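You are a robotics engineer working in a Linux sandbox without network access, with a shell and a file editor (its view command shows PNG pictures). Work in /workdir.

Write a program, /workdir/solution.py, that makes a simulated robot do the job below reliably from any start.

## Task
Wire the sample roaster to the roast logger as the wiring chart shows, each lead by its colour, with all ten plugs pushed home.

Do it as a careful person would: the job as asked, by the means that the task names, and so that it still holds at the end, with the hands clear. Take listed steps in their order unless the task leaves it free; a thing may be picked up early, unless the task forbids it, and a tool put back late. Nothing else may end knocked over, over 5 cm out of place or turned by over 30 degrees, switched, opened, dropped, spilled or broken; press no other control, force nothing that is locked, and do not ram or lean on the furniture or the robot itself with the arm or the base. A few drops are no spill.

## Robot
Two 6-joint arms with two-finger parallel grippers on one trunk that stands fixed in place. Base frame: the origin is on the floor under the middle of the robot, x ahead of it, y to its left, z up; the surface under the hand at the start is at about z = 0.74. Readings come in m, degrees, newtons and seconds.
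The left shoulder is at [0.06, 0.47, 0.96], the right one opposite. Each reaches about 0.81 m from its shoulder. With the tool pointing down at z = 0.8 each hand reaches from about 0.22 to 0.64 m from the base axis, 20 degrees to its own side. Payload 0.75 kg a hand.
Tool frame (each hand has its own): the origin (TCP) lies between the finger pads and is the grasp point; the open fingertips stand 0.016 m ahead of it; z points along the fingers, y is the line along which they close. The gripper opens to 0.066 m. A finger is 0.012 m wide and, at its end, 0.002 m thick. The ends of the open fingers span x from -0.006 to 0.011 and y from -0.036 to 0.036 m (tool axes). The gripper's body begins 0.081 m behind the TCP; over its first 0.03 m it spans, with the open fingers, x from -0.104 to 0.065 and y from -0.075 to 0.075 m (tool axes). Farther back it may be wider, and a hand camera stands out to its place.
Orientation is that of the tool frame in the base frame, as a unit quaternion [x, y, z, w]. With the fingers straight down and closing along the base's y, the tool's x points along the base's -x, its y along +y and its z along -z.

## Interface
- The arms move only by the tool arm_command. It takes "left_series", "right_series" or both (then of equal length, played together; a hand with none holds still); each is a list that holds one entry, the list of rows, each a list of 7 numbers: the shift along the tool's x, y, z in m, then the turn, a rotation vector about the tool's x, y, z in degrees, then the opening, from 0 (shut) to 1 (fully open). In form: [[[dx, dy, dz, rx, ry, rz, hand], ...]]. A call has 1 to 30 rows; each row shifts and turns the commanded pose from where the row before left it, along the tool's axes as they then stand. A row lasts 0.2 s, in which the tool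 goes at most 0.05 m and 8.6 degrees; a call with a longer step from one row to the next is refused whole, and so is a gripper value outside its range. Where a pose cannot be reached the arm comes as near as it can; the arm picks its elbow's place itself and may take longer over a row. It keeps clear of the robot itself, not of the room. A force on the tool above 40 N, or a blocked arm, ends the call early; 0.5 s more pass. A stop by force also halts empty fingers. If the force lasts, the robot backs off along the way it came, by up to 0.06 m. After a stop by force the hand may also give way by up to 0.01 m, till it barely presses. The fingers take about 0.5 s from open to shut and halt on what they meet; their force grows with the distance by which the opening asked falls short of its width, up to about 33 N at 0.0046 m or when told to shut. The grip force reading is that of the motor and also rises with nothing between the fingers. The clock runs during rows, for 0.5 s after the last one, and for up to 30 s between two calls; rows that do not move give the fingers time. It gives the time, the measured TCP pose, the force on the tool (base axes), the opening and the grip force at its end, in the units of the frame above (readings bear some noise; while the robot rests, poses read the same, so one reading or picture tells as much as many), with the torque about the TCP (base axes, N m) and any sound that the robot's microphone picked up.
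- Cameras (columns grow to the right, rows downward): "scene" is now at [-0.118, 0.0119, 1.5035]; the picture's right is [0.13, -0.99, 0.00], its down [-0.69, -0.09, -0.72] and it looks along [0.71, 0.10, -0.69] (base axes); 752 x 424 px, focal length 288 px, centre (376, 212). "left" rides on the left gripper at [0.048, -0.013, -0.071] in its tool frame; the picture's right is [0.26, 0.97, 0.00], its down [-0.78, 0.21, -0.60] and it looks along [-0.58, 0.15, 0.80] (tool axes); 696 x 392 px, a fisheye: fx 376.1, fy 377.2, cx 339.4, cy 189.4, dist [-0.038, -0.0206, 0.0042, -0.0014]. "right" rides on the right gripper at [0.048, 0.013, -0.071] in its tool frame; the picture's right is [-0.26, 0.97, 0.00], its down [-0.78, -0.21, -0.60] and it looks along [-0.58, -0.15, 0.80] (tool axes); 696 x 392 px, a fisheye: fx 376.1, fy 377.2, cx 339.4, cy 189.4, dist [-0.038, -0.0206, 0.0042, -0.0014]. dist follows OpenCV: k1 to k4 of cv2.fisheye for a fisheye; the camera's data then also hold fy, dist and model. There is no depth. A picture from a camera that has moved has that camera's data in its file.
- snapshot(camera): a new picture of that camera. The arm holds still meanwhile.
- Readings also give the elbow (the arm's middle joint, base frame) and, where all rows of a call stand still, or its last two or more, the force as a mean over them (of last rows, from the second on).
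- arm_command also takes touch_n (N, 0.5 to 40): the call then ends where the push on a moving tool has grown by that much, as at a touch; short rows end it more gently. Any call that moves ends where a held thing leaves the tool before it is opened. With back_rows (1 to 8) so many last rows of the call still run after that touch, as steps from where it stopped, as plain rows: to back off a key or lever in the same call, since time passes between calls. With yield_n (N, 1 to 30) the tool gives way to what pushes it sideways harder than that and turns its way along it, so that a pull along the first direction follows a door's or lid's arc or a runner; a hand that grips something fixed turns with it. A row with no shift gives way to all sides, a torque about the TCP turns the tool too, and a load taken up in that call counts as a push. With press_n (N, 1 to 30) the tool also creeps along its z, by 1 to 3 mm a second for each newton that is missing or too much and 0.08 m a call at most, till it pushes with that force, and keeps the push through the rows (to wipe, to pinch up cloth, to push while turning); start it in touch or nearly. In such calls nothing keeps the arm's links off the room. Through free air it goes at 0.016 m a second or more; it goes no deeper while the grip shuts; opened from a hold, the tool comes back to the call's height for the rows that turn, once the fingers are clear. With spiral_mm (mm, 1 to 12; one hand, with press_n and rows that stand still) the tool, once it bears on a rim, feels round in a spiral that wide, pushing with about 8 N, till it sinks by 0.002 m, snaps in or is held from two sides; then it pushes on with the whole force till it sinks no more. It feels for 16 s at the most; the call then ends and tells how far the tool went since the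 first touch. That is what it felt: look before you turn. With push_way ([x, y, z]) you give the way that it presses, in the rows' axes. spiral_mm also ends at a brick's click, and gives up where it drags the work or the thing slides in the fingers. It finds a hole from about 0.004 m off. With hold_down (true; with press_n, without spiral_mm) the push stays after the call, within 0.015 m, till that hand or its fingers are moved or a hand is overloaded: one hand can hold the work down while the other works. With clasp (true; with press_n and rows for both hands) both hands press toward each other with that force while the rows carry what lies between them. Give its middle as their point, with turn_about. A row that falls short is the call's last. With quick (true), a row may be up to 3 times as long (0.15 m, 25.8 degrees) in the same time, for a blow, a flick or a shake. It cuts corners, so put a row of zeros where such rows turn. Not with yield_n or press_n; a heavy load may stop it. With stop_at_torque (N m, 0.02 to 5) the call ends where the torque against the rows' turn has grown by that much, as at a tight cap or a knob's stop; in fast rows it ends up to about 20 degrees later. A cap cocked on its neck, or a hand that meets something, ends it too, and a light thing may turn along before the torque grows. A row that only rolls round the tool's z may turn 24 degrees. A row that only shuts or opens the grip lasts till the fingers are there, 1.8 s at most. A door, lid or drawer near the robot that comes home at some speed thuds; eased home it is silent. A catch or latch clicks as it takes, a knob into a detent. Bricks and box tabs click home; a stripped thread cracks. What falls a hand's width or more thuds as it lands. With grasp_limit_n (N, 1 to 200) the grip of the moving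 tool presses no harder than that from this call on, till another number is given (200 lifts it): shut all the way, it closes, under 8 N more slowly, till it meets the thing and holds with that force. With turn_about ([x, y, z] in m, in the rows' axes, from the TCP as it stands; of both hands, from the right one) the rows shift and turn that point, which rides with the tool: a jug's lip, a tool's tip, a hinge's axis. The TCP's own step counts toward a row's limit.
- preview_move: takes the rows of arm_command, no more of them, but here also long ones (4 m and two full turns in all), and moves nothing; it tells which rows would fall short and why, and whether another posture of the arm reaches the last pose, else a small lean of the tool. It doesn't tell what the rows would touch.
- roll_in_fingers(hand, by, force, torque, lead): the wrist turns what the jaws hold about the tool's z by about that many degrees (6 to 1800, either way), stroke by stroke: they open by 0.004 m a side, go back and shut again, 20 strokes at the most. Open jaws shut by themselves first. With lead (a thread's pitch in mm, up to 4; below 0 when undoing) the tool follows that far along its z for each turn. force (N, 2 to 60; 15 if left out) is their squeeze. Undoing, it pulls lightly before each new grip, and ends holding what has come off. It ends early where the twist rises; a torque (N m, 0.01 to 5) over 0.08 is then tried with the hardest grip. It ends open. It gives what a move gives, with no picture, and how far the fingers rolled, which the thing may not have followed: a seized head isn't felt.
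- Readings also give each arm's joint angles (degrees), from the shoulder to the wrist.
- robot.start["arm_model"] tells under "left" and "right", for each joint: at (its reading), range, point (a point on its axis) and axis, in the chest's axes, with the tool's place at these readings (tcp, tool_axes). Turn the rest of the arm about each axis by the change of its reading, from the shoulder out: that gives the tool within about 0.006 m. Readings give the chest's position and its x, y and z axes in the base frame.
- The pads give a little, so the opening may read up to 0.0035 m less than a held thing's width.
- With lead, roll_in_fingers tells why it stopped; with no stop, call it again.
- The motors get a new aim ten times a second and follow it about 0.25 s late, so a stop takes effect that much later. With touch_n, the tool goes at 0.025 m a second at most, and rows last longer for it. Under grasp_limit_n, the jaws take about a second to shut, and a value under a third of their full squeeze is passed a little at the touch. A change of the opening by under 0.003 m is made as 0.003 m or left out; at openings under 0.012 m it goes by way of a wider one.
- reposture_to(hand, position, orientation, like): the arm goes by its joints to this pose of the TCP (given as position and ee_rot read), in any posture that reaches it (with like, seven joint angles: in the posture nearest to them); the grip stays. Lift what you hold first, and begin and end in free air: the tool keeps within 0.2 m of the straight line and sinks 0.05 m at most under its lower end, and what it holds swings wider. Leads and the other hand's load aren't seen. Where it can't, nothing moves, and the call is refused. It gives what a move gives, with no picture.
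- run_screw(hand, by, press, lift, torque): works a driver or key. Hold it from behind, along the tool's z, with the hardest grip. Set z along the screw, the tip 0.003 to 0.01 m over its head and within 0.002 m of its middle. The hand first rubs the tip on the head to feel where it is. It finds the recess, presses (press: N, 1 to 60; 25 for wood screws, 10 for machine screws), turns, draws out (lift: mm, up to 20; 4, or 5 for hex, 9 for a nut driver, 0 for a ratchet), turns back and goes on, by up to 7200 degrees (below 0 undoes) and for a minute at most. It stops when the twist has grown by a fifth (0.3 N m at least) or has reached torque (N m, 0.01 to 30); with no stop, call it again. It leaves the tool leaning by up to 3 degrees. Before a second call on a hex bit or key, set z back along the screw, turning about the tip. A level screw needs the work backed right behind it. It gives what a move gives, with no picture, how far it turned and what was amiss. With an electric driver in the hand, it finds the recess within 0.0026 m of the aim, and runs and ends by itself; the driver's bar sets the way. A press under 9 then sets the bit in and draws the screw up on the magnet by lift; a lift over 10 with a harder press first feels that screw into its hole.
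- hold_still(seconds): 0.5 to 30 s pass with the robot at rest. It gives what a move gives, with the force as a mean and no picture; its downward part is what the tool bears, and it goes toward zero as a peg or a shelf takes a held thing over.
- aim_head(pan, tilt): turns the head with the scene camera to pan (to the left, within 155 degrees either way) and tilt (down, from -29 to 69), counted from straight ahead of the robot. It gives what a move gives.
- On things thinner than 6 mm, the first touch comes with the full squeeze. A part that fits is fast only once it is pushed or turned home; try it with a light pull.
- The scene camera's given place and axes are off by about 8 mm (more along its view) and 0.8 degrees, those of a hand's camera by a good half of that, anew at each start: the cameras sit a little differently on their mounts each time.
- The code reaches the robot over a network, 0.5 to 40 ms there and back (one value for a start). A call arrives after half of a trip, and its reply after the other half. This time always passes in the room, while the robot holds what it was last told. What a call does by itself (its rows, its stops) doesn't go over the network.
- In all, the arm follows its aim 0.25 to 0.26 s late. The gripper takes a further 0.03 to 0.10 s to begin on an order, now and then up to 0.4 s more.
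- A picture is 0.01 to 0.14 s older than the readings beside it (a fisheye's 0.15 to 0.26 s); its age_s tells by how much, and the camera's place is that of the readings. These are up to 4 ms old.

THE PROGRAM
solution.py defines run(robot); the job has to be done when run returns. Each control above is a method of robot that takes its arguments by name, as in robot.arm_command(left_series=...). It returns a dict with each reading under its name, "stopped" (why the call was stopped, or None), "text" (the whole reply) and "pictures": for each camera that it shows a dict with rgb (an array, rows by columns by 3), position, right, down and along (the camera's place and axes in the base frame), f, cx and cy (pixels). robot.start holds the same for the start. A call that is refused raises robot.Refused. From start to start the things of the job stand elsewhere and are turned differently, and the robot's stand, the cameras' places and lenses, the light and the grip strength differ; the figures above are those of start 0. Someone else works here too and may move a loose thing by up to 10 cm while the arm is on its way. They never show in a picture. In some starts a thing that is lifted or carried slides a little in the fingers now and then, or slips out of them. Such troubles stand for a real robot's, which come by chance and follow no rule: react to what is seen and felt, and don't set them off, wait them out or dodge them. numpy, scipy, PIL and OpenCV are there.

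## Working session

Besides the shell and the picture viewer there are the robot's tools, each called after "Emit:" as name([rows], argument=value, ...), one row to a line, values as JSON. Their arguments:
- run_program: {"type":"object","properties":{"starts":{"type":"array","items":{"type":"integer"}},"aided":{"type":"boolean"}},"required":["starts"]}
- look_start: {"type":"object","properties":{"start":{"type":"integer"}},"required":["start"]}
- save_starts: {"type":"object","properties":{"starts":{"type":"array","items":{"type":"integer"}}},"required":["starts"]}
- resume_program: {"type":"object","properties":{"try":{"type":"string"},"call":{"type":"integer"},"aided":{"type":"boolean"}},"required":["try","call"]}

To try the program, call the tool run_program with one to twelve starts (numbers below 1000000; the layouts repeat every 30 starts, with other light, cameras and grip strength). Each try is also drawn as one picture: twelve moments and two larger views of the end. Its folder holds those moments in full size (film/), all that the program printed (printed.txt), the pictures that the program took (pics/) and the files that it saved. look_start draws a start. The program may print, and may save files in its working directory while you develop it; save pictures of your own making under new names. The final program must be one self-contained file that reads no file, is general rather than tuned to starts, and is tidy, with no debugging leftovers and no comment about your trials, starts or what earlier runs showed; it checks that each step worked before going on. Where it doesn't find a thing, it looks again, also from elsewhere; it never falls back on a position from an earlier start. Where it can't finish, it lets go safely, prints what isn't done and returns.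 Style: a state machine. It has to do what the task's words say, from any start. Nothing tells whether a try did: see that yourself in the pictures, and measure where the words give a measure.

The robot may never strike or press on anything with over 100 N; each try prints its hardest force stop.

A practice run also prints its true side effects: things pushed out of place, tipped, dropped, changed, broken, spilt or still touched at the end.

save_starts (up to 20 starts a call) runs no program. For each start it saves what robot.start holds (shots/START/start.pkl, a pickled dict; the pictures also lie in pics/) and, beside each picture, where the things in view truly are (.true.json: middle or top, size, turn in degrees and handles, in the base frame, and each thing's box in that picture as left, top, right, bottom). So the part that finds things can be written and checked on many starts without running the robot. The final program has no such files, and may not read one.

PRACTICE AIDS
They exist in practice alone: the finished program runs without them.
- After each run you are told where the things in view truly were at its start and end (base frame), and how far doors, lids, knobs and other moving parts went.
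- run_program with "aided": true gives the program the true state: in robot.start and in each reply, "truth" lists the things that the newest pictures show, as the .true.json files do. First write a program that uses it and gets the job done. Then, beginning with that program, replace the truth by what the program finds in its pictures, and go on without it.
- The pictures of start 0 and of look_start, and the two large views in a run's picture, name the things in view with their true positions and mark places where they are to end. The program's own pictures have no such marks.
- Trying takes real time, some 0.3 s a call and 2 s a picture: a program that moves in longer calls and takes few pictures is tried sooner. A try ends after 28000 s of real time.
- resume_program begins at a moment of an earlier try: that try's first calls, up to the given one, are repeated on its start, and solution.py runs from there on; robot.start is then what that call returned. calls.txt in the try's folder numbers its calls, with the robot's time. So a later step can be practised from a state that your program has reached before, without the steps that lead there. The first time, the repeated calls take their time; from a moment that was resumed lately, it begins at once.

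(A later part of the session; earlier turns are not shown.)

```bash
cd /workdir && cat src/p1_base.py src/p2_arm.py
```

```text
"""Wire the sample roaster to the roast logger as the wiring chart shows."""

import functools
import itertools
from dataclasses import dataclass, field

import cv2
import numpy as np
from scipy import ndimage
from scipy.optimize import least_squares, linear_sum_assignment
from scipy.spatial.transform import Rotation

MM = 1e-3
DEG = np.pi / 180
UP = np.array([0.0, 0.0, 1.0])
TABLE_Z = 0.74


# ---------------------------------------------------------------- geometry

def turn(vector):
    """Rotation matrix of a rotation vector in radians."""
    return cv2.Rodrigues(np.array(vector, float))[0]


def turn_vector(matrix):
    return Rotation.from_matrix(matrix).as_rotvec()


def unit(v):
    return v / np.maximum(np.linalg.norm(v, axis=-1, keepdims=True), 1e-12)


def orthonormal(matrix):
    u, _, vt = np.linalg.svd(matrix)
    return u @ vt


def wrap(angle):
    return (angle + np.pi) % (2 * np.pi) - np.pi


class Pose:
    """A rigid frame: axes R (columns) and origin p."""

    def __init__(self, R=None, p=(0, 0, 0)):
        self.R = np.eye(3) if R is None else R
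        self.p = np.array(p, float)

    def __matmul__(self, other):
        return Pose(self.R @ other.R, self(other.p))

    def __call__(self, points):
        return np.asarray(points) @ self.R.T + self.p

    def inv(self):
        return Pose(self.R.T, -self.R.T @ self.p)

    def shifted(self, shift):
        return Pose(self.R, self.p + shift)

    def toward(self, other, part):
        return Pose(turn(part * turn_vector(other.R @ self.R.T)) @ self.R, self.p + part * (other.p - self.p))

    def gap(self, other):
        """Distance and angle to another pose."""
        return np.linalg.norm(other.p - self.p), np.linalg.norm(turn_vector(other.R @ self.R.T))

    @property
    def yaw(self):
        return np.arctan2(self.R[1, 0], self.R[0, 0])

    @property
    def roll(self):
        return np.arctan2(self.R[2, 1], self.R[2, 2])


def level(p, yaw=0.0):
    return Pose(turn(UP * yaw), p)


def hand_axes(yaw, tilt, lean=0.0):
    """Fingers down, swung forward by tilt along the heading yaw and leant about that heading."""
    return turn(UP * yaw) @ turn([lean, 0, 0]) @ turn([0, -tilt, 0]) @ np.diag([-1.0, 1.0, -1.0])


def sample(image, pixels, outside=0.0):
    pixels = pixels.astype(np.float32)
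    return cv2.remap(image, pixels[..., 0], pixels[..., 1], cv2.INTER_LINEAR,
                     borderMode=cv2.BORDER_CONSTANT, borderValue=(outside,) * 4)


class Picture:
    """A camera picture with its lens model and the camera's stated pose."""

    def __init__(self, data):
        self.rgb = np.asarray(data["rgb"], np.float32)
        self.pose = Pose(orthonormal(np.array([data["right"], data["down"], data["along"]], float).T),
                         data["position"])
        self.focal = np.array([data["f"], data.get("fy", data["f"])])
        self.centre = np.array([data["cx"], data["cy"]])
        self.dist = data.get("dist")

    def _stretch(self, angle):
        k, a = self.dist, angle * angle
        return 1 + a * (k[0] + a * (k[1] + a * (k[2] + a * k[3])))

    def pixels(self, points):
        """Pixels of points given in the camera's frame."""
        if self.dist is None:
            return points[..., :2] / points[..., 2:] * self.focal + self.centre
        radius = np.maximum(np.linalg.norm(points[..., :2], axis=-1, keepdims=True), 1e-12)
        angle = np.arctan2(radius, points[..., 2:])
        return points[..., :2] / radius * angle * self._stretch(np.minimum(angle, 1.3)) * self.focal + self.centre

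    def project(self, eye, points):
        return self.pixels((np.asarray(points) - eye.p) @ eye.R)

    def rays(self, pixels):
        flat = (np.asarray(pixels, float) - self.centre) / self.focal
        if self.dist is None:
            return unit(np.concatenate([flat, np.ones_like(flat[..., :1])], -1))
        angle = radius = np.linalg.norm(flat, axis=-1, keepdims=True)
        for _ in range(8):
            angle = radius / self._stretch(np.minimum(angle, 1.3))
        return np.concatenate([unit(flat) * np.sin(angle), np.cos(angle)], -1)

    def on_level(self, eye, pixels, height):
        rays = self.rays(pixels) @ eye.R.T
        return eye.p + rays * (height - eye.p[2]) / rays[..., 2:]

    def holds(self, pixels, margin=2):
        size = np.array(self.rgb.shape[1::-1])
        return np.all((pixels > margin) & (pixels < size - 1 - margin), axis=-1)


# ---------------------------------------------------------------- arms

JOINTS = [0, 1, 3, 4, 5, 6]
DEAD_BAND = np.array([0.15, 0.85, 0.45, 0.25, 0.28, 0.22]) * DEG
STIFFNESS = np.array([2.3, 2.3, 2.3, 0.8, 0.8, 0.8]) / DEG
FULL_OPENING = 0.066
PADS = Pose(p=[2.9 * MM, 0, 1.6 * MM])  # the hand's frame, on the fingers' middle line, in the tool's


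class Trouble(Exception):
    """A step did not come off."""


class Chain:
    """Kinematics of one arm, as its motors read it."""

    def __init__(self, model, chest):
        self.at = np.radians(model["at"])[JOINTS]
        self.limits = np.radians(model["range"])[JOINTS]
        self.points = chest(np.array(model["point"])[JOINTS])
        self.axes = unit(np.array(model["axis"])[JOINTS]) @ chest.R.T
        self.tcp = chest @ Pose(orthonormal(np.array(model["tool_axes"]).T), model["tcp"])

    def _links(self, q):
        R, p, axes, points = np.eye(3), np.zeros(3), [], []
        for axis, point, angle in zip(self.axes, self.points, q - self.at):
            axes.append(R @ axis)
            points.append(R @ point + p)
            R = R @ turn(axis * angle)
            p = points[-1] - R @ point
        return Pose(R, p) @ self.tcp, np.array(axes), np.array(points)

    def forward(self, q):
        return self._links(q)[0]

    def jacobian(self, q):
        pose, axes, points = self._links(q)
        return pose, np.vstack([np.cross(axes, pose.p - points).T, axes.T])

    def inverse(self, goal, q):
        """Joint angles near q for a pose, or None."""
        for _ in range(30):
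            pose, J = self.jacobian(q)
            error = np.r_[goal.p - pose.p, turn_vector(goal.R @ pose.R.T)]
            if np.abs(error).max() < 2e-5:
                return q
            step = np.linalg.solve(J.T @ J + 1e-6 * np.eye(6), J.T @ error)
            q = q + step * min(1, 0.4 / np.abs(step).max())
        return None

    def posture(self, goal):
        """Joint angles for a pose with the elbow up and the wrist bent downward, or None."""
        wrist = goal(self.tcp.inv()(self.points[4]))
        reach = wrist - self.points[0]
        q = np.array([np.arctan2(reach[1], reach[0]) * self.axes[0, 2], 0.3, 1.5, 0, 0, 0])
        for _ in range(12):
            pose, axes, points = self._links(q)
            if np.linalg.norm(wrist - points[4]) < 1e-4:
                frame = np.array([axes[3], axes[4], np.cross(axes[3], axes[4])]).T
                q[3:] = Rotation.from_matrix(frame.T @ goal.R @ pose.R.T @ frame).as_euler("XYX")
                return self.inverse(goal, q * [1, 1, 1, 1, 1, np.sign(axes[3] @ axes[5])])
            q[:3] += np.clip(np.linalg.solve(np.cross(axes[:3], points[4] - points[:3]).T, wrist - points[4]), -0.5, 0.5)
        return None


class Arm:
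    """Moves the true fingers: corrects the joints' zero errors and takes up their friction."""

    def __init__(self, robot, side):
        self.robot, self.side = robot, side
        self.sign = 1 if side == "left" else -1
        start = robot.start
        self.chain = Chain(start["arm_model"][side], Pose(np.array(start["chest axes"]).T, start["chest position"]))
        self.opening, self.held, self.snapped = FULL_OPENING, None, False
        self.read(start)
        self.aim = self.q.copy()
        self.slack = np.zeros(6)
        self.zero = np.zeros(6)
        self.stated_mount = self.chain.forward(self.q).inv() @ Picture(start["pictures"][side]).pose
        self.mount = self.stated_mount
        self.light = None

    def read(self, reply):
        self.reply = reply
        rough = np.radians(reply[self.side + "_joint angles"])[JOINTS]
        pose = Pose(Rotation.from_quat(reply[self.side + "_ee_rot"]).as_matrix(), reply[self.side + "_position"])
        fine = self.chain.inverse(pose, rough)
        self.q = fine if fine is not None and np.abs(fine - rough).max() < DEG else rough
        self.width = reply[self.side + "_grip_width"]
        self.force = np.array(reply[self.side + "_wrist_force"])
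        self.snapped |= "snap" in reply["text"].partition("heard:")[2]

    def eye(self, q=None):
        return self.chain.forward((self.q if q is None else q) + self.zero) @ self.mount

    def hand(self, q=None):
        return self.chain.forward((self.q if q is None else q) + self.zero) @ PADS

    @property
    def eye_in_hand(self):
        return PADS.inv() @ self.mount

    def solve(self, hand, near=None):
        """Motor angles that put the fingers at a pose, or None."""
        goal = hand @ PADS.inv()
        q = self.chain.posture(goal) if near is None else self.chain.inverse(goal, near + self.zero)
        return None if q is None or self.leeway(q - self.zero) < 0 else q - self.zero

    def leeway(self, q):
        """How far a posture is from the joints' limits, a stretched elbow and a straight wrist."""
        if q is None:
            return -np.inf
        limits = self.chain.limits
        return min(np.min(q - limits[:, 0]) - 2 * DEG, np.min(limits[:, 1] - q) - 2 * DEG,
                   (q[2] - 24 * DEG) / 2, (q[4] - 8 * DEG) / 2)

    def plan(self, poses, start=None, step=0.03):
        """Joint path along straight lines through the poses, or None."""
        q = self.q if start is None else start
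        here, path = self.hand(q), []
        for goal in poses:
            distance, angle = here.gap(goal)
            count = int(max(1, np.ceil(distance / step), np.ceil(angle / (7 * DEG))))
            for k in range(1, count + 1):
                nxt = self.solve(here.toward(goal, k / count), q)
                if nxt is None or np.abs(nxt - q).max() > 30 * DEG:
                    return None
                q = nxt
                path.append(q)
            here = goal
        return path

    def sweep(self, start, end, step):
        """Joint path that turns the joints evenly from one posture to another."""
        count = int(max(self.hand(start).gap(self.hand(end))[0] / step, np.abs(end - start).max() / (7 * DEG))) + 1
        return list(np.linspace(start, end, count + 1)[1:])

    def _rows(self, aims):
        rows, here = [], self.chain.forward(self.aim)
        for aim in aims:
            goal = self.chain.forward(aim)
            distance, angle = here.gap(goal)
            count = int(max(1, np.ceil(distance / 0.048), np.ceil(angle / (8.4 * DEG))))
            for nxt in [here.toward(goal, k / count) for k in range(1, count + 1)]:
                step = here.inv() @ nxt
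                rows.append([*step.p, *turn_vector(step.R) / DEG])
                here = nxt
        return rows

    def send(self, rows, **options):
        grip = self.opening / FULL_OPENING
        rows = [[float(v) for v in row] + [grip] for row in rows]
        for k in range(0, len(rows), 30):
            self.read(self.robot.arm_command(**{self.side + "_series": [rows[k:k + 30]]}, **options))
            if self.reply["stopped"]:
                break
        return self.reply["stopped"]

    def command(self, aims, rest=1, **options):
        """Give the motors these aims in turn; returns why the call was stopped, if it was."""
        before, lead = self.q, self.aim - self.slack
        stopped = self.send(self._rows(aims) + [np.zeros(6)] * rest, **options)
        self.aim = aims[-1]
        self.slack = np.clip(self.aim - lead - (self.q - before), -DEAD_BAND, DEAD_BAND)
        if stopped or "short by" in self.reply["text"]:
            self.resync()
        return stopped

    def resync(self):
        self.aim, self.slack = self.q.copy(), np.zeros(6)

    def follow(self, path, **options):
        """Run along a joint path, leading each joint by its friction."""
        bias, slack, last, aims = self.aim - self.slack - self.q, self.slack, self.q, []
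        for q in path:
            moves = np.abs(q - last) > 0.07 * DEG
            slack = np.where(moves, np.sign(q - last) * DEAD_BAND, slack)
            last = np.where(moves, q, last)
            aims.append(last + slack + bias)
        return self.command(aims, **options)

    def run(self, path, rest=1):
        if path is None:
            raise Trouble(f"the {self.side} arm has no way there")
        stopped = self.follow(path, rest=rest)
        if stopped:
            raise Trouble(f"the {self.side} arm was stopped: {stopped}")

    def go(self, *poses, step=0.03, rest=1):
        self.run(self.plan(poses, step=step), rest)

    def go_first(self, *poses, step=0.03, rest=2):
        """Go to the first of these poses that can be reached in a straight line."""
        self.run(next(filter(None, (self.plan([pose], step=step) for pose in poses)), None), rest)

    def nudge(self, point, shift, twist=(0, 0, 0), force=(0, 0, 0)):
        """A small step about a point, with more force there; returns why it was stopped, if it was."""
        pose, J = self.chain.jacobian(self.q + self.zero)
        lever = point - pose.p
        step = np.linalg.solve(J, np.r_[shift - np.cross(twist, lever), twist])
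        return self.command([self.aim + step + J.T @ np.r_[force, np.cross(lever, force)] / STIFFNESS])

    def creep(self, goal, tip, end, step, touch, lag=2.5 * MM):
        """Move a frame in the hand along the x axis of a goal frame, steering it on to that line.

        Even steps one way keep the joints sliding, which holds the line best. Ends at x = end, at a stop
        or where, beyond x = touch, the hand falls behind; returns the tip's frame in the goal's.
        """
        behind, off = 0.0, goal.inv() @ self.hand() @ tip
        for _ in range(int(1.3 * (end - off.p[0]) / step) + 6):
            if off.p[0] > end - 0.4 * step or behind > (lag if off.p[0] > touch else 8 * MM):
                break
            twist = turn_vector(off.R) * -0.4 * (off.p[0] < min(end - 2 * step, touch) - 3 * step)
            if self.nudge(goal(off.p), goal.R @ [step, *(-0.55 * off.p[1:])], goal.R @ twist):
                return goal.inv() @ self.hand() @ tip
            before, off = off, goal.inv() @ self.hand() @ tip
            behind = max(0.0, behind + 0.8 * step - (off.p[0] - before.p[0]))
        return off

    def relax(self):
        """Take the push off the fingers."""
        self.command([self.q], rest=2)
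        self.resync()

    def set_opening(self, opening, rest=4):
        self.opening = opening
        return self.send([np.zeros(6)] * rest)

    def look(self):
        return Picture(self.robot.snapshot(camera=self.side)["pictures"][self.side])
```

```bash
cd /workdir && cat src/p3_sight.py src/p4_things.py
```

```text
# ---------------------------------------------------------------- colours and outlines

# Colours as multiples of the bench's grey, and the hues (degrees) that count as them.
SHADES = {"yellow": (2.3, 2.0, 0.85), "green": (0.77, 1.55, 1.03), "red": (2.0, 0.78, 0.72),
          "blue": (0.75, 1.2, 2.0), "white": (2.2, 2.2, 2.2), "roaster": (0.32, 0.63, 0.57)}
HUES = {"red": (-35, 24), "yellow": (28, 95), "green": (100, 178), "blue": (188, 265), "roaster": (140, 200)}


def chroma(rgb):
    return rgb @ np.array([1, np.exp(2j * np.pi / 3), np.exp(-2j * np.pi / 3)], np.complex64)


class Light:
    """The bench's grey at some of its points in a picture, and the multiple of it at which the camera burns out."""

    def __init__(self, picture, eye, points):
        pixels = picture.project(eye, points).reshape(1, -1, 2)
        self.grey = np.median(sample(picture.rgb, pixels)[picture.holds(pixels)], axis=0) + 1
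        brightest = np.percentile(cv2.blur(picture.rgb, (3, 3)).max(-1), 99.9)
        self.ceiling = max(min(brightest, 250) / self.grey.max(), 1.25)

    def tint(self, rgb, colour):
        """How strongly pixels show a colour: about 1 at full, 0 on the bench."""
        balanced, shade = np.minimum(rgb / self.grey, self.ceiling), np.minimum(SHADES[colour], self.ceiling)
        seen, pale = chroma(balanced), balanced.min(-1) - 1
        if colour == "white":
            shown = (pale - np.maximum(np.abs(seen) - 0.35, 0)) / (shade[0] - 1)
        else:
            low, high = np.radians(HUES[colour])
            inside = (high - low) / 2 - np.abs(wrap(np.angle(seen) - (low + high) / 2))
            strength = np.maximum(np.abs(seen) - (0.3 * np.maximum(pale, 0) if colour == "blue" else 0), 0)
            shown = strength / abs(chroma(shade)) * np.clip(inside / (12 * DEG), 0, 1)
        return shown.astype(np.float32)


def rounded_box(half, radius):
    quarter = np.linspace(0, np.pi / 2, 4)
    corner = np.array([[np.sin(a), np.cos(a) * np.cos(b), np.cos(a) * np.sin(b)] for a in quarter for b in quarter])
    corner = np.array(half) - radius + radius * corner
    return np.concatenate([corner * signs for signs in itertools.product((-1, 1), repeat=3)])


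def rod(*rings):
    """A round body along x, given by (x, radius) pairs."""
    angles = np.arange(36) * np.pi / 18
    return np.array([[x, radius * np.cos(a), radius * np.sin(a)] for x, radius in rings for a in angles])


def hull(pixels):
    return cv2.convexHull(pixels.astype(np.float32))


def depth_inside(polygon, pixels):
    return np.array([cv2.pointPolygonTest(polygon, (float(u), float(v)), True) for u, v in pixels])


def outline(picture, eye, body, spacing=2.5):
    """Points of a convex body on its outline in the picture, with the outward normals there."""
    pixels = picture.project(eye, body)
    order = cv2.convexHull(pixels.astype(np.float32), returnPoints=False)[:, 0]
    order = np.r_[order, order[0]]
    sides = np.diff(pixels[order], axis=0)
    run = np.r_[0, np.cumsum(np.linalg.norm(sides, axis=1))]
    at = np.arange(0, run[-1], max(spacing, run[-1] / 200))
    points = np.stack([np.interp(at, run, column) for column in body[order].T], 1)
    normals = unit(sides[np.searchsorted(run, at, "right") - 1] @ [[0, -1], [1, 0]])
    outward = np.sum(normals * (picture.project(eye, points) - pixels.mean(0)), 1)
    return points, normals * np.sign(outward)[:, None]


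def falling_edges(field, pixels, normals, reach):
    """Along each normal: the offset and the size of the field's steepest fall."""
    steps = np.arange(-reach - 2, reach + 2.1, 0.5)
    values = sample(field, pixels[:, None] + steps[:, None] * normals[:, None], np.nan)
    fall = np.nan_to_num(values[:, :-4] - values[:, 4:], nan=-1.0)
    fall = ndimage.gaussian_filter1d(fall, 1.0, axis=1)
    best = np.clip((fall * (1 - 0.3 * (steps[2:-2] / reach) ** 2)).argmax(1), 1, fall.shape[1] - 2)
    before, peak, after = (fall[np.arange(len(best)), best + k] for k in (-1, 0, 1))
    fine = np.clip(0.5 * (before - after) / np.minimum(before - 2 * peak + after, -1e-6), -1, 1)
    return steps[best + 2] + 0.5 * fine, peak


def fit_outline(picture, field, bodies, eye_of, spread, reaches, covers=(), least=0.08):
    """Fit the view of convex bodies to a field that is high inside them.

    eye_of(x) is the camera's pose in the bodies' frame, spread the prior spread of x, covers the
    outlines of whatever hides them. Returns x and the share of the outline that was found.
    """
    x, share = np.zeros(len(spread)), 0.0
    for reach in reaches:
        eye, parts = eye_of(x), []
        hulls = [hull(picture.project(eye, body)) for body in bodies]
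        for k, body in enumerate(bodies):
            points, normals = outline(picture, eye, body)
            pixels = picture.project(eye, points)
            free = picture.holds(pixels, 4)
            for polygon in [*covers, *hulls[:k], *hulls[k + 1:]]:
                free &= depth_inside(polygon, pixels + normals) < -1.5
            parts.append((points[free], pixels[free], normals[free]))
        points, pixels, normals = map(np.concatenate, zip(*parts))
        if len(points) < 12:
            return x, 0.0
        offsets, falls = falling_edges(field, pixels, normals, reach)
        weights = np.clip(falls / least - 0.5, 0, 1)
        found = pixels + offsets[:, None] * normals
        scale = max(reach / 4, 0.6)

        def misses(x):
            return np.sum((picture.project(eye_of(x), points) - found) * normals, 1)

        for _ in range(4):
            miss = misses(x)
            J = np.stack([(misses(x + 1e-5 * step) - miss) / 1e-5 for step in np.eye(len(x))], 1)
            w = weights / (1 + (miss / scale) ** 2) / (3 * scale) ** 2
            x = x - np.linalg.solve(J.T @ (J * w[:, None]) + np.diag(spread ** -2.0), J.T @ (w * miss) + x / spread ** 2)
        share = np.mean((weights > 0.5) & (np.abs(misses(x)) < 1.2))
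    return x, share
# ---------------------------------------------------------------- the things of the job

DEVICES = ("roaster", "logger")
COLOURS = ("yellow", "green", "white", "blue", "red")
PIN_LENGTH = {"yellow": 14 * MM, "green": 14 * MM, "white": 14 * MM, "blue": 10 * MM, "red": 10 * MM}

# A device's frame is at its middle socket with x into the face; a plug's is in its body with x along the pin.
SOCKET_Z = TABLE_Z + 42.5 * MM
SOCKET_PLACES = np.array([[0, y * MM, 0] for y in (100, 50, 0, -50, -100)])
DISC_RADIUS = 9 * MM
FACE_HALF_WIDTH = 132.5 * MM
PLUG_Z = TABLE_Z + 7 * MM
PLUG_NOSE = 14 * MM
PLUG_WIDTH = 14 * MM
PLUG = [rounded_box([PLUG_NOSE, 7 * MM, 7 * MM], 2.9 * MM), rod((-PLUG_NOSE, 4.05 * MM), (-24.5 * MM, 2.7 * MM))]
CORD_ROOT = rod((-PLUG_NOSE, 3.6 * MM), (-28 * MM, 2.2 * MM))
CORD_STUB = rod((-24 * MM, 2.1 * MM), (-42 * MM, 2.1 * MM))
FINGER_END = np.array([[5.6, 0, 16.3], [-5.6, 0, 16.3], [12.5, 4, -40], [-12.5, 1, -40], [16.5, 25, -40],
                       [-16.5, 25, -40]]) * MM
FINGER_ROOT = np.array(list(itertools.product((-35, 13), (12, 42), (-39, -80)))) * MM
AHEAD_OF_PLUG = 38 * MM * np.array([[np.cos(a), np.sin(a), 0] for a in np.arange(-45, 46, 3) * DEG])


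def grid(xs, ys, zs):
    return np.squeeze(np.stack(np.meshgrid(xs, ys, zs, indexing="ij"), -1))


def finger_covers(arm, picture):
    """The outlines of the fingers' parts in their own camera's picture, the end on the camera's side first."""
    covers = []
    for part, side in itertools.product((FINGER_END, FINGER_ROOT), (-arm.sign, arm.sign)):
        corners = (part + [0, arm.width / 2 + 0.3 * MM, 0]) * [1, side, 1]
        edges = np.concatenate([np.linspace(a, b, 8) for a, b in itertools.combinations(corners, 2)])
        covers.append(hull(picture.project(arm.eye_in_hand, edges)))
    return covers


def open_bench(picture, eye, points, room, covers=()):
    """Which points on the bench a camera sees past the devices and the covers."""
    mask = np.ones(picture.rgb.shape[:2], np.uint8)
    for cover in covers:
        cv2.fillConvexPoly(mask, np.round(cover).astype(np.int32), 0)
    free = sample(mask, picture.project(eye, points)) > 0
    for height in np.arange(0, 0.09, 0.02):
        above = points + (eye.p - points) * height / (eye.p[2] - points[..., 2:])
        for frame in room.frames.values():
            local = frame.inv()(above)
            free &= (local[..., 0] < 0) | (np.abs(local[..., 1]) > FACE_HALF_WIDTH + 4 * MM)
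    return free


def peaks(score, apart, least):
    """Indices of the local maxima above least, the highest first."""
    tops = np.argwhere((score == cv2.dilate(score, np.ones((apart, apart), np.uint8))) & (score > least))
    kept = []
    for top in sorted(map(tuple, tops), key=lambda top: -score[top]):
        if all(np.hypot(*np.subtract(top, other)) > apart / 2 for other in kept):
            kept.append(top)
    return kept


def face_tint(rgb, light, device):
    """1 where pixels have the colour of a device's front."""
    if device == "logger":
        return np.clip(2.5 * light.tint(rgb, "white"), 0, 1)
    return np.clip(2.5 * light.tint(rgb, device), 0, 1) * (rgb[..., 0] < 0.8 * light.grey[0])


def find_devices(picture):
    """Rough frames of the roaster and the logger, which stand side by side, from their fronts' feet; or None."""
    cell = 3 * MM
    points = grid(np.arange(0.3, 0.85, cell), np.arange(-0.7, 0.7, cell), TABLE_Z)
    top = sample(picture.rgb, picture.project(picture.pose, points))
    light = Light(picture, picture.pose, grid(np.arange(0.25, 0.5, 0.01), np.arange(-0.3, 0.3, 0.01), TABLE_Z))
    deep, wide, _ = np.moveaxis(grid(np.arange(-20, 21) * cell, np.abs(np.arange(-52, 53)) * cell, 0), -1, 0)
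    inside = (wide < FACE_HALF_WIDTH) & (deep >= 0) & (deep < 50 * MM)
    before = (wide < FACE_HALF_WIDTH) & (deep < 0) & (deep > -40 * MM)
    beside = (wide > FACE_HALF_WIDTH) & (deep >= 0) & (deep < 25 * MM)
    kernel = inside / inside.sum() - 1.5 * before / before.sum() - 0.5 * beside / beside.sum()
    places, allowed = {}, True
    for name in DEVICES:
        score = cv2.filter2D(face_tint(top, light, name), -1, kernel) * allowed
        if score.max() < 0.1:
            return None
        places[name] = np.r_[points.reshape(-1, 3)[score.argmax(), :2], SOCKET_Z]
        off = np.abs(points - places[name])
        allowed = (off[..., 0] < 0.06) & (off[..., 1] > 2 * FACE_HALF_WIDTH) & (off[..., 1] < 0.5)
    along = places["roaster"] - places["logger"]
    return {name: level(place, -np.arctan(along[0] / along[1])) for name, place in places.items()}


def plug_fields(picture, light, colour):
    """Fields that are high on a plug: its colour alone, then with the glare that may wash that out."""
    shown = light.tint(picture.rgb, colour)
    return [shown] if colour == "white" else [shown, shown + np.maximum(light.tint(picture.rgb, "white"), 0)]


def pixels_on(picture, eye, body, hidden, covers):
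    """The colours of the pixels on a convex body, but for those on the hidden bodies and under the covers."""
    mask = np.zeros(picture.rgb.shape[:2], np.uint8)
    for k, polygon in enumerate([hull(picture.project(eye, part)) for part in [body, *hidden]] + covers):
        cv2.fillConvexPoly(mask, np.round(polygon).astype(np.int32), int(k == 0))
    return picture.rgb[mask > 0]


def colour_of(picture, eye, light, plug, covers):
    """The colour of a plug, from its whole outline and from its back, on which no glare falls."""
    parts = [pixels_on(picture, eye, plug(PLUG[0] * 0.9), [], covers),
             pixels_on(picture, eye, plug(PLUG[0] * [0, 0.9, 0.9] - [PLUG_NOSE, 0, 0]), [plug(PLUG[1])], covers)]
    shown = {colour: max(light.tint(rgb, colour).sum() / (len(rgb) + 5) for rgb in parts) for colour in COLOURS}
    shown["white"] = 0.19
    return max(shown, key=shown.get)


def right_way_round(picture, eye, light, colour, plug, covers):
    """A plug's frame, turned about if its cord shows at the end that was taken for the pin's."""
    def cord_shows(frame):
        rgb = pixels_on(picture, eye, frame(CORD_ROOT), [frame(PLUG[0] * 1.08)], covers)
        return (np.clip(2.5 * light.tint(rgb, colour), 0, 1).sum() + 8) / (len(rgb) + 16)

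    about = plug @ level([0, 0, 0], np.pi)
    return about if cord_shows(about) > cord_shows(plug) + 0.2 else plug


def spot_plugs(picture, eye, shown, points, free):
    """Plugs lying on the free part of a grid of points: (score, frame), the likeliest first."""
    cell = points[1, 0, 0] - points[0, 0, 0]
    top = np.clip(1.5 * sample(shown, picture.project(eye, points)), 0, 1)
    size = int(round(6 * MM / cell)) * 2 + 1
    reach, shift = int(45 * MM / cell), int(9 * MM / cell)
    padded, soft, found = np.pad(top, reach + shift, "edge"), cv2.blur(top, (3, 3)), []
    blobs = (cv2.blur(top, (size, size)) - cv2.blur(top, (4 * size, 4 * size))) * free
    for row, column in peaks(blobs, int(30 * MM / cell) | 1, 0.25)[:8]:
        window = padded[row:row + 2 * (reach + shift) + 1, column:column + 2 * (reach + shift) + 1]
        middle, fits = points[row, column], []
        for yaw in np.arange(0, 360, 5) * DEG:
            frame, masks = level([*middle[:2], PLUG_Z], yaw), []
            for body in (*PLUG, CORD_STUB):
                rays = frame(body) - eye.p
                flat = eye.p + rays * (middle[2] - eye.p[2]) / rays[:, 2:] - middle
                corners = np.round(hull(flat[:, 1::-1] / cell + reach) * 16).astype(np.int32)
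                masks.append(cv2.fillConvexPoly(np.zeros((2 * reach + 1,) * 2, np.uint8), corners, 1, shift=4) > 0)
            body, tail = masks[0], (masks[1] | masks[2]) & ~masks[0]
            rim = (cv2.dilate(body.astype(np.uint8), np.ones((size, size))) > 0) & ~body & ~tail
            kernel = 0.75 * body / body.sum() + 0.25 * tail / max(tail.sum(), 1) - rim / rim.sum()
            score = cv2.matchTemplate(window, kernel.astype(np.float32), cv2.TM_CCORR)
            frame = frame.shifted([*(np.array(np.unravel_index(score.argmax(), score.shape)) - shift) * cell, 0])
            ahead = sample(soft, (frame(AHEAD_OF_PLUG) - points[0, 0])[None, :, 1::-1] / cell)
            fits.append((float(score.max() - 0.3 * ahead.max()), frame))
        found.append(max(fits, key=lambda fit: fit[0]))
    return sorted(found, key=lambda item: -item[0])


def fit_plug(picture, eye, shown, guess, spread, covers, reaches, roll=0.0):
    """A plug's frame near a guess that is rolled about the pin, and the share of its outline that was found."""
    def moved(x):
        return guess @ Pose(turn(x[3:]) @ turn([roll, 0, 0]), x[:3])

    cord = hull(picture.project(eye, guess(rod((-23 * MM, 3.5 * MM), (-40 * MM, 5 * MM)))))
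    x, share = fit_outline(picture, shown, PLUG, lambda x: moved(x).inv() @ eye,
                           np.array(spread) * [MM, MM, MM, DEG, DEG, DEG], reaches, [*covers, cord])
    return moved(x), share


def disc_field(picture, device):
    """High on a socket's disc, low on the front round it."""
    red = np.log(cv2.GaussianBlur(picture.rgb[..., 0], (0, 0), 0.6) + 12)
    return red if device == "roaster" else -red


def spot_discs(picture, eye, device):
    """Socket discs in the plane of a device's front; eye is in the device's frame."""
    points = grid(0, np.arange(-0.2, 0.2, MM), np.arange(-0.1, 0.1, MM))
    front = sample(disc_field(picture, device), picture.project(eye, points))
    score = np.zeros_like(front)
    for radius in DISC_RADIUS / MM * np.array([0.78, 0.88, 1, 1.13, 1.28]):
        steps = np.arange(-int(1.45 * radius), int(1.45 * radius) + 1)
        distance = np.hypot(steps[:, None], steps)
        ring = ((distance < steps[-1] + 0.3) & (distance > 0.45 * radius)).astype(np.float32)
        disc = np.clip(radius - distance + 0.5, 0, 1)
        disc = (disc - np.average(disc, weights=ring)) * ring
        spread = cv2.filter2D(front ** 2, -1, ring) - cv2.filter2D(front, -1, ring) ** 2 / ring.sum()
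        match = cv2.filter2D(front, -1, disc / np.linalg.norm(disc))
        score = np.maximum(score, match / np.sqrt(np.maximum(spread, 0) + ring.sum() * 0.03 ** 2))
    return [points[top] for top in peaks(score.astype(np.float32), 21, 0.7)]


def fit_disc(picture, eye, device, place, covers=(), reaches=(4, 3, 2), spread=3 * MM):
    """The pixel of a disc's middle near a place, and the share of its rim that was found."""
    ray = unit(place - eye.p)
    across = np.linalg.svd(ray[None])[2]

    def eye_of(x):
        return eye.shifted(-place - x @ across)

    x, share = fit_outline(picture, disc_field(picture, device), [rod((0, DISC_RADIUS))], eye_of,
                           np.array([0.2 * np.linalg.norm(place - eye.p), spread, spread]), reaches, covers)
    return picture.project(eye_of(x), np.zeros(3)), share


def whole_row(discs):
    """Five of the discs that stand evenly in a row, from left to right, or None."""
    for first, last in itertools.permutations(discs, 2):
        if 0.15 < first[1] - last[1] < 0.28 and abs(first[2] - last[2]) < 0.06:
            gaps = np.linalg.norm(np.linspace(first, last, 5)[:, None] - np.array(discs), axis=-1)
            if gaps.min(1).max() < 9 * MM:
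                return [discs[k] for k in gaps.argmin(1)]
    return None


def sight_sockets(picture, eye, device, doubt):
    """{index: pixel} of the sockets in view. With no bound for the eye's error, all five must show."""
    discs = spot_discs(picture, eye, device)
    if doubt is None:
        pairs = enumerate(whole_row(discs) or [])
    else:
        pairs = [(k, disc) for k, place in enumerate(SOCKET_PLACES) for disc in discs
                 if np.linalg.norm(disc - place) < doubt]
    fits = {k: fit_disc(picture, eye, device, disc) for k, disc in pairs}
    return {k: pixel for k, (pixel, share) in fits.items() if share > 0.7}


# ---------------------------------------------------------------- keeping clear

def mirrored(*points):
    return np.array([[x, y * a, z] for x, y, z in points for a in (-1, 1)]) * MM


HAND_BODY = np.concatenate([
    mirrored(*[(x, y, z) for x in (-20, 35) for y in range(16, 77, 10) for z in (-81, -105)]),
    mirrored((64, 28, -72), (64, 0, -72), (45, 28, -70), (64, 28, -100)),
    mirrored(*[(x, y, z) for x, z in ((-75, -110), (-108, -104), (-108, -135), (-70, -150)) for y in (8, 25)]),
    mirrored(*[(x, 35, z) for x in (-35, 35) for z in (-130, -170, -215)])])
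FINGER_BULK = mirrored(*[(side * np.interp(-z, (-16, 5, 28, 50), (6, 10, 15, 20)),
                          np.interp(-z, (-16, 5, 28, 50), (2, 11, 20, 27)), z)
                         for z in (16, 6, -5, -16, -28, -39, -50, -70) for side in (-1, 0, 1)])
HELD_BULK = np.array([[28, 0, 0], [14, 7, 0], [14, -7, 0], [0, 0, -7], [-24, 0, 0]]) * MM
BLOCKS = {"platform": [((-300, -620, 0), (182, 620, 834))],
          "roaster": [((0, -134, -42), (220, 134, 44)), ((28, -75, 44), (220, 95, 300)),
                      ((110, -134, 44), (220, 0, 300))],
          "logger": [((0, -134, -42), (115, 134, 44)), ((115, -165, -42), (220, 165, 330))],
          "plug": [((-42, -8, -8), (0, 8, 8))]}
# Turns of the waist, shoulder and elbow that take a hand up and back.
DETOURS = np.array([[0, 0, 0], [0, -3, 3], [0, -6, 12], [0, -12, 6], [0, -22, 22], [15, -12, 20], [-15, -12, 20]]) * DEG


@dataclass(eq=False)
class End:
    """One end of a lead and the socket that it belongs in."""
    colour: str
    device: str
    socket: int
    seated: bool = False  # its pin is in the socket
    roll: float = 0.0
    snapped: bool = False  # it was heard to latch
    home: bool = False  # it was checked and found pushed home
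    fresh: Pose = None  # how it showed in its socket when it was freshly pushed home
    pushes: int = 0
    tries: int = 0
    arm: Arm = None  # the one that pushes it home

    def judge(self, seen):
        """Tell from how the plug shows in its socket whether it is home, untugged, and whether it is still latched."""
        out = -PLUG_NOSE - seen.p[0]
        if self.fresh is None and out < (2.2 if self.snapped and self.pushes > 1 else 0.6) * MM:
            self.fresh, self.snapped = seen, True
        if self.fresh:
            out = self.fresh.p[0] - seen.p[0]
        self.home = bool(self.fresh) and out < 0.8 * MM and abs(seen.roll - self.fresh.roll) < 8 * DEG
        self.snapped &= out < 3 * MM

    def __str__(self):
        return f"the {self.colour} plug for socket {self.socket + 1} of the {self.device}"


@dataclass
class Room:
    """Where the devices stand and which plugs stick out of them."""
    frames: dict
    ends: list = field(default_factory=list)

    @property
    def middle(self):
        return np.mean([frame.p for frame in self.frames.values()], 0)

    def socket(self, end):
        return self.frames[end.device] @ Pose(p=SOCKET_PLACES[end.socket])

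    def side(self, end):
        """1 if an end's device is the left one, else -1."""
        return np.sign(self.frames[end.device].p[1] - self.middle[1])

    def under_lead(self, end, place):
        """Whether a place on the bench is where an end's lead arches down from its socket."""
        x, y, _ = self.socket(end).inv()(place)
        return x > -0.15 and abs(y) < 25 * MM

    def without(self, end):
        return Room(self.frames, [other for other in self.ends if other is not end])

    def seated_plugs(self):
        return [self.socket(end) @ Pose(p=[-PLUG_NOSE, 0, 0]) for end in self.ends if end.seated]

    def clearance(self, hand, opening, held=None):
        """The least distance from a hand and its plug to the devices, the seated plugs and the robot's platform."""
        fingers = FINGER_BULK + np.sign(FINGER_BULK) * [0, (opening or PLUG_WIDTH) / 2, 0]
        points = hand(np.concatenate([HAND_BODY, fingers] + ([] if held is None else [held(HELD_BULK)])))
        least = points[:len(HAND_BODY), 2].min() - TABLE_Z
        plugs = [("plug", self.socket(end)) for end in self.ends if end.seated]
        for name, frame in [("platform", Pose()), *self.frames.items(), *plugs]:
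            local = frame.inv()(points)
            for low, high in np.array(BLOCKS[name]) * MM:
                outside = np.maximum(low - local, local - high)
                gaps = np.linalg.norm(np.maximum(outside, 0), axis=1) + np.minimum(outside.max(1), 0)
                least = min(least, gaps.min())
        return least


def route(arm, goal, room, step=0.04):
    """The shortest clear joint path to a pose, by way of up to two places higher up or farther back; or None."""
    def clearance(hand):
        return room.clearance(hand, arm.opening, arm.held)

    @functools.cache
    def leg(a, b):
        path = arm.sweep(postures[a], postures[b], step)
        return all(hand.p[2] > floor and clearance(hand) > keep for hand in map(arm.hand, path)) and path

    def length(way):
        return np.linalg.norm(np.diff(postures[list(way)], axis=0) * [3, 3, 3, 1, 1, 1], axis=1).sum() + 0.1 * len(way)

    here, ends = arm.hand(), [arm.q, arm.solve(goal)]
    if ends[1] is None:
        return None
    keep = min(20 * MM, clearance(here) - 3 * MM, clearance(goal) - 3 * MM)
    floor = min(here.p[2], goal.p[2], TABLE_Z + 0.1) - 8 * MM
    vias = [np.r_[a[:3] + detour, b[3:]] for detour in DETOURS for a, b in itertools.product(ends, repeat=2)]
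    postures = np.array(ends + [q for q in vias if arm.leeway(q) > 0])
    ways = [(0, *way, 1) for count in range(3) for way in itertools.permutations(range(2, len(postures)), count)]
    for way in sorted(ways, key=length):
        pairs = list(zip(way, way[1:]))
        if all(leg(*pair) for pair in sorted(pairs, key=min)):
            return [q for pair in pairs for q in leg(*pair)]
    return None


def travel(arm, goal, room, rest=2, step=0.04):
    arm.run(route(arm, goal, room, step), rest)


def viewpoint(arm, point, axes, distance, angle):
    """The hand's pose from which a point shows midway between the fingers, at an angle ahead of their direction.

    At less than about 22 degrees it shows clear of the fingertips.
    """
    eye = arm.eye_in_hand.p
    return Pose(axes, point - axes @ (eye + distance * np.array([-np.sin(angle), -eye[1] / 0.11, np.cos(angle)])))


def look_at(arm, room, point, axes, distance=0.2, angle=19 * DEG):
    """A picture of a point from a hand camera, with the hand turned as near to these axes as it can be."""
    reach = point - arm.chain.points[0]
    easy = Pose(hand_axes(np.arctan2(reach[1], reach[0]), 15 * DEG))
    for farther, part in itertools.product((1, 1.25), (0, 0.25, 0.5, 0.75, 1)):
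        hand = viewpoint(arm, point, Pose(axes).toward(easy, part).R, farther * distance, angle)
        if arm.leeway(arm.solve(hand)) > 2 * DEG and room.clearance(hand, arm.opening) > 10 * MM:
            path = route(arm, hand, room)
            if path:
                arm.run(path, rest=2)
                return arm.look()
    raise Trouble(f"the {arm.side} hand cannot look there")
```

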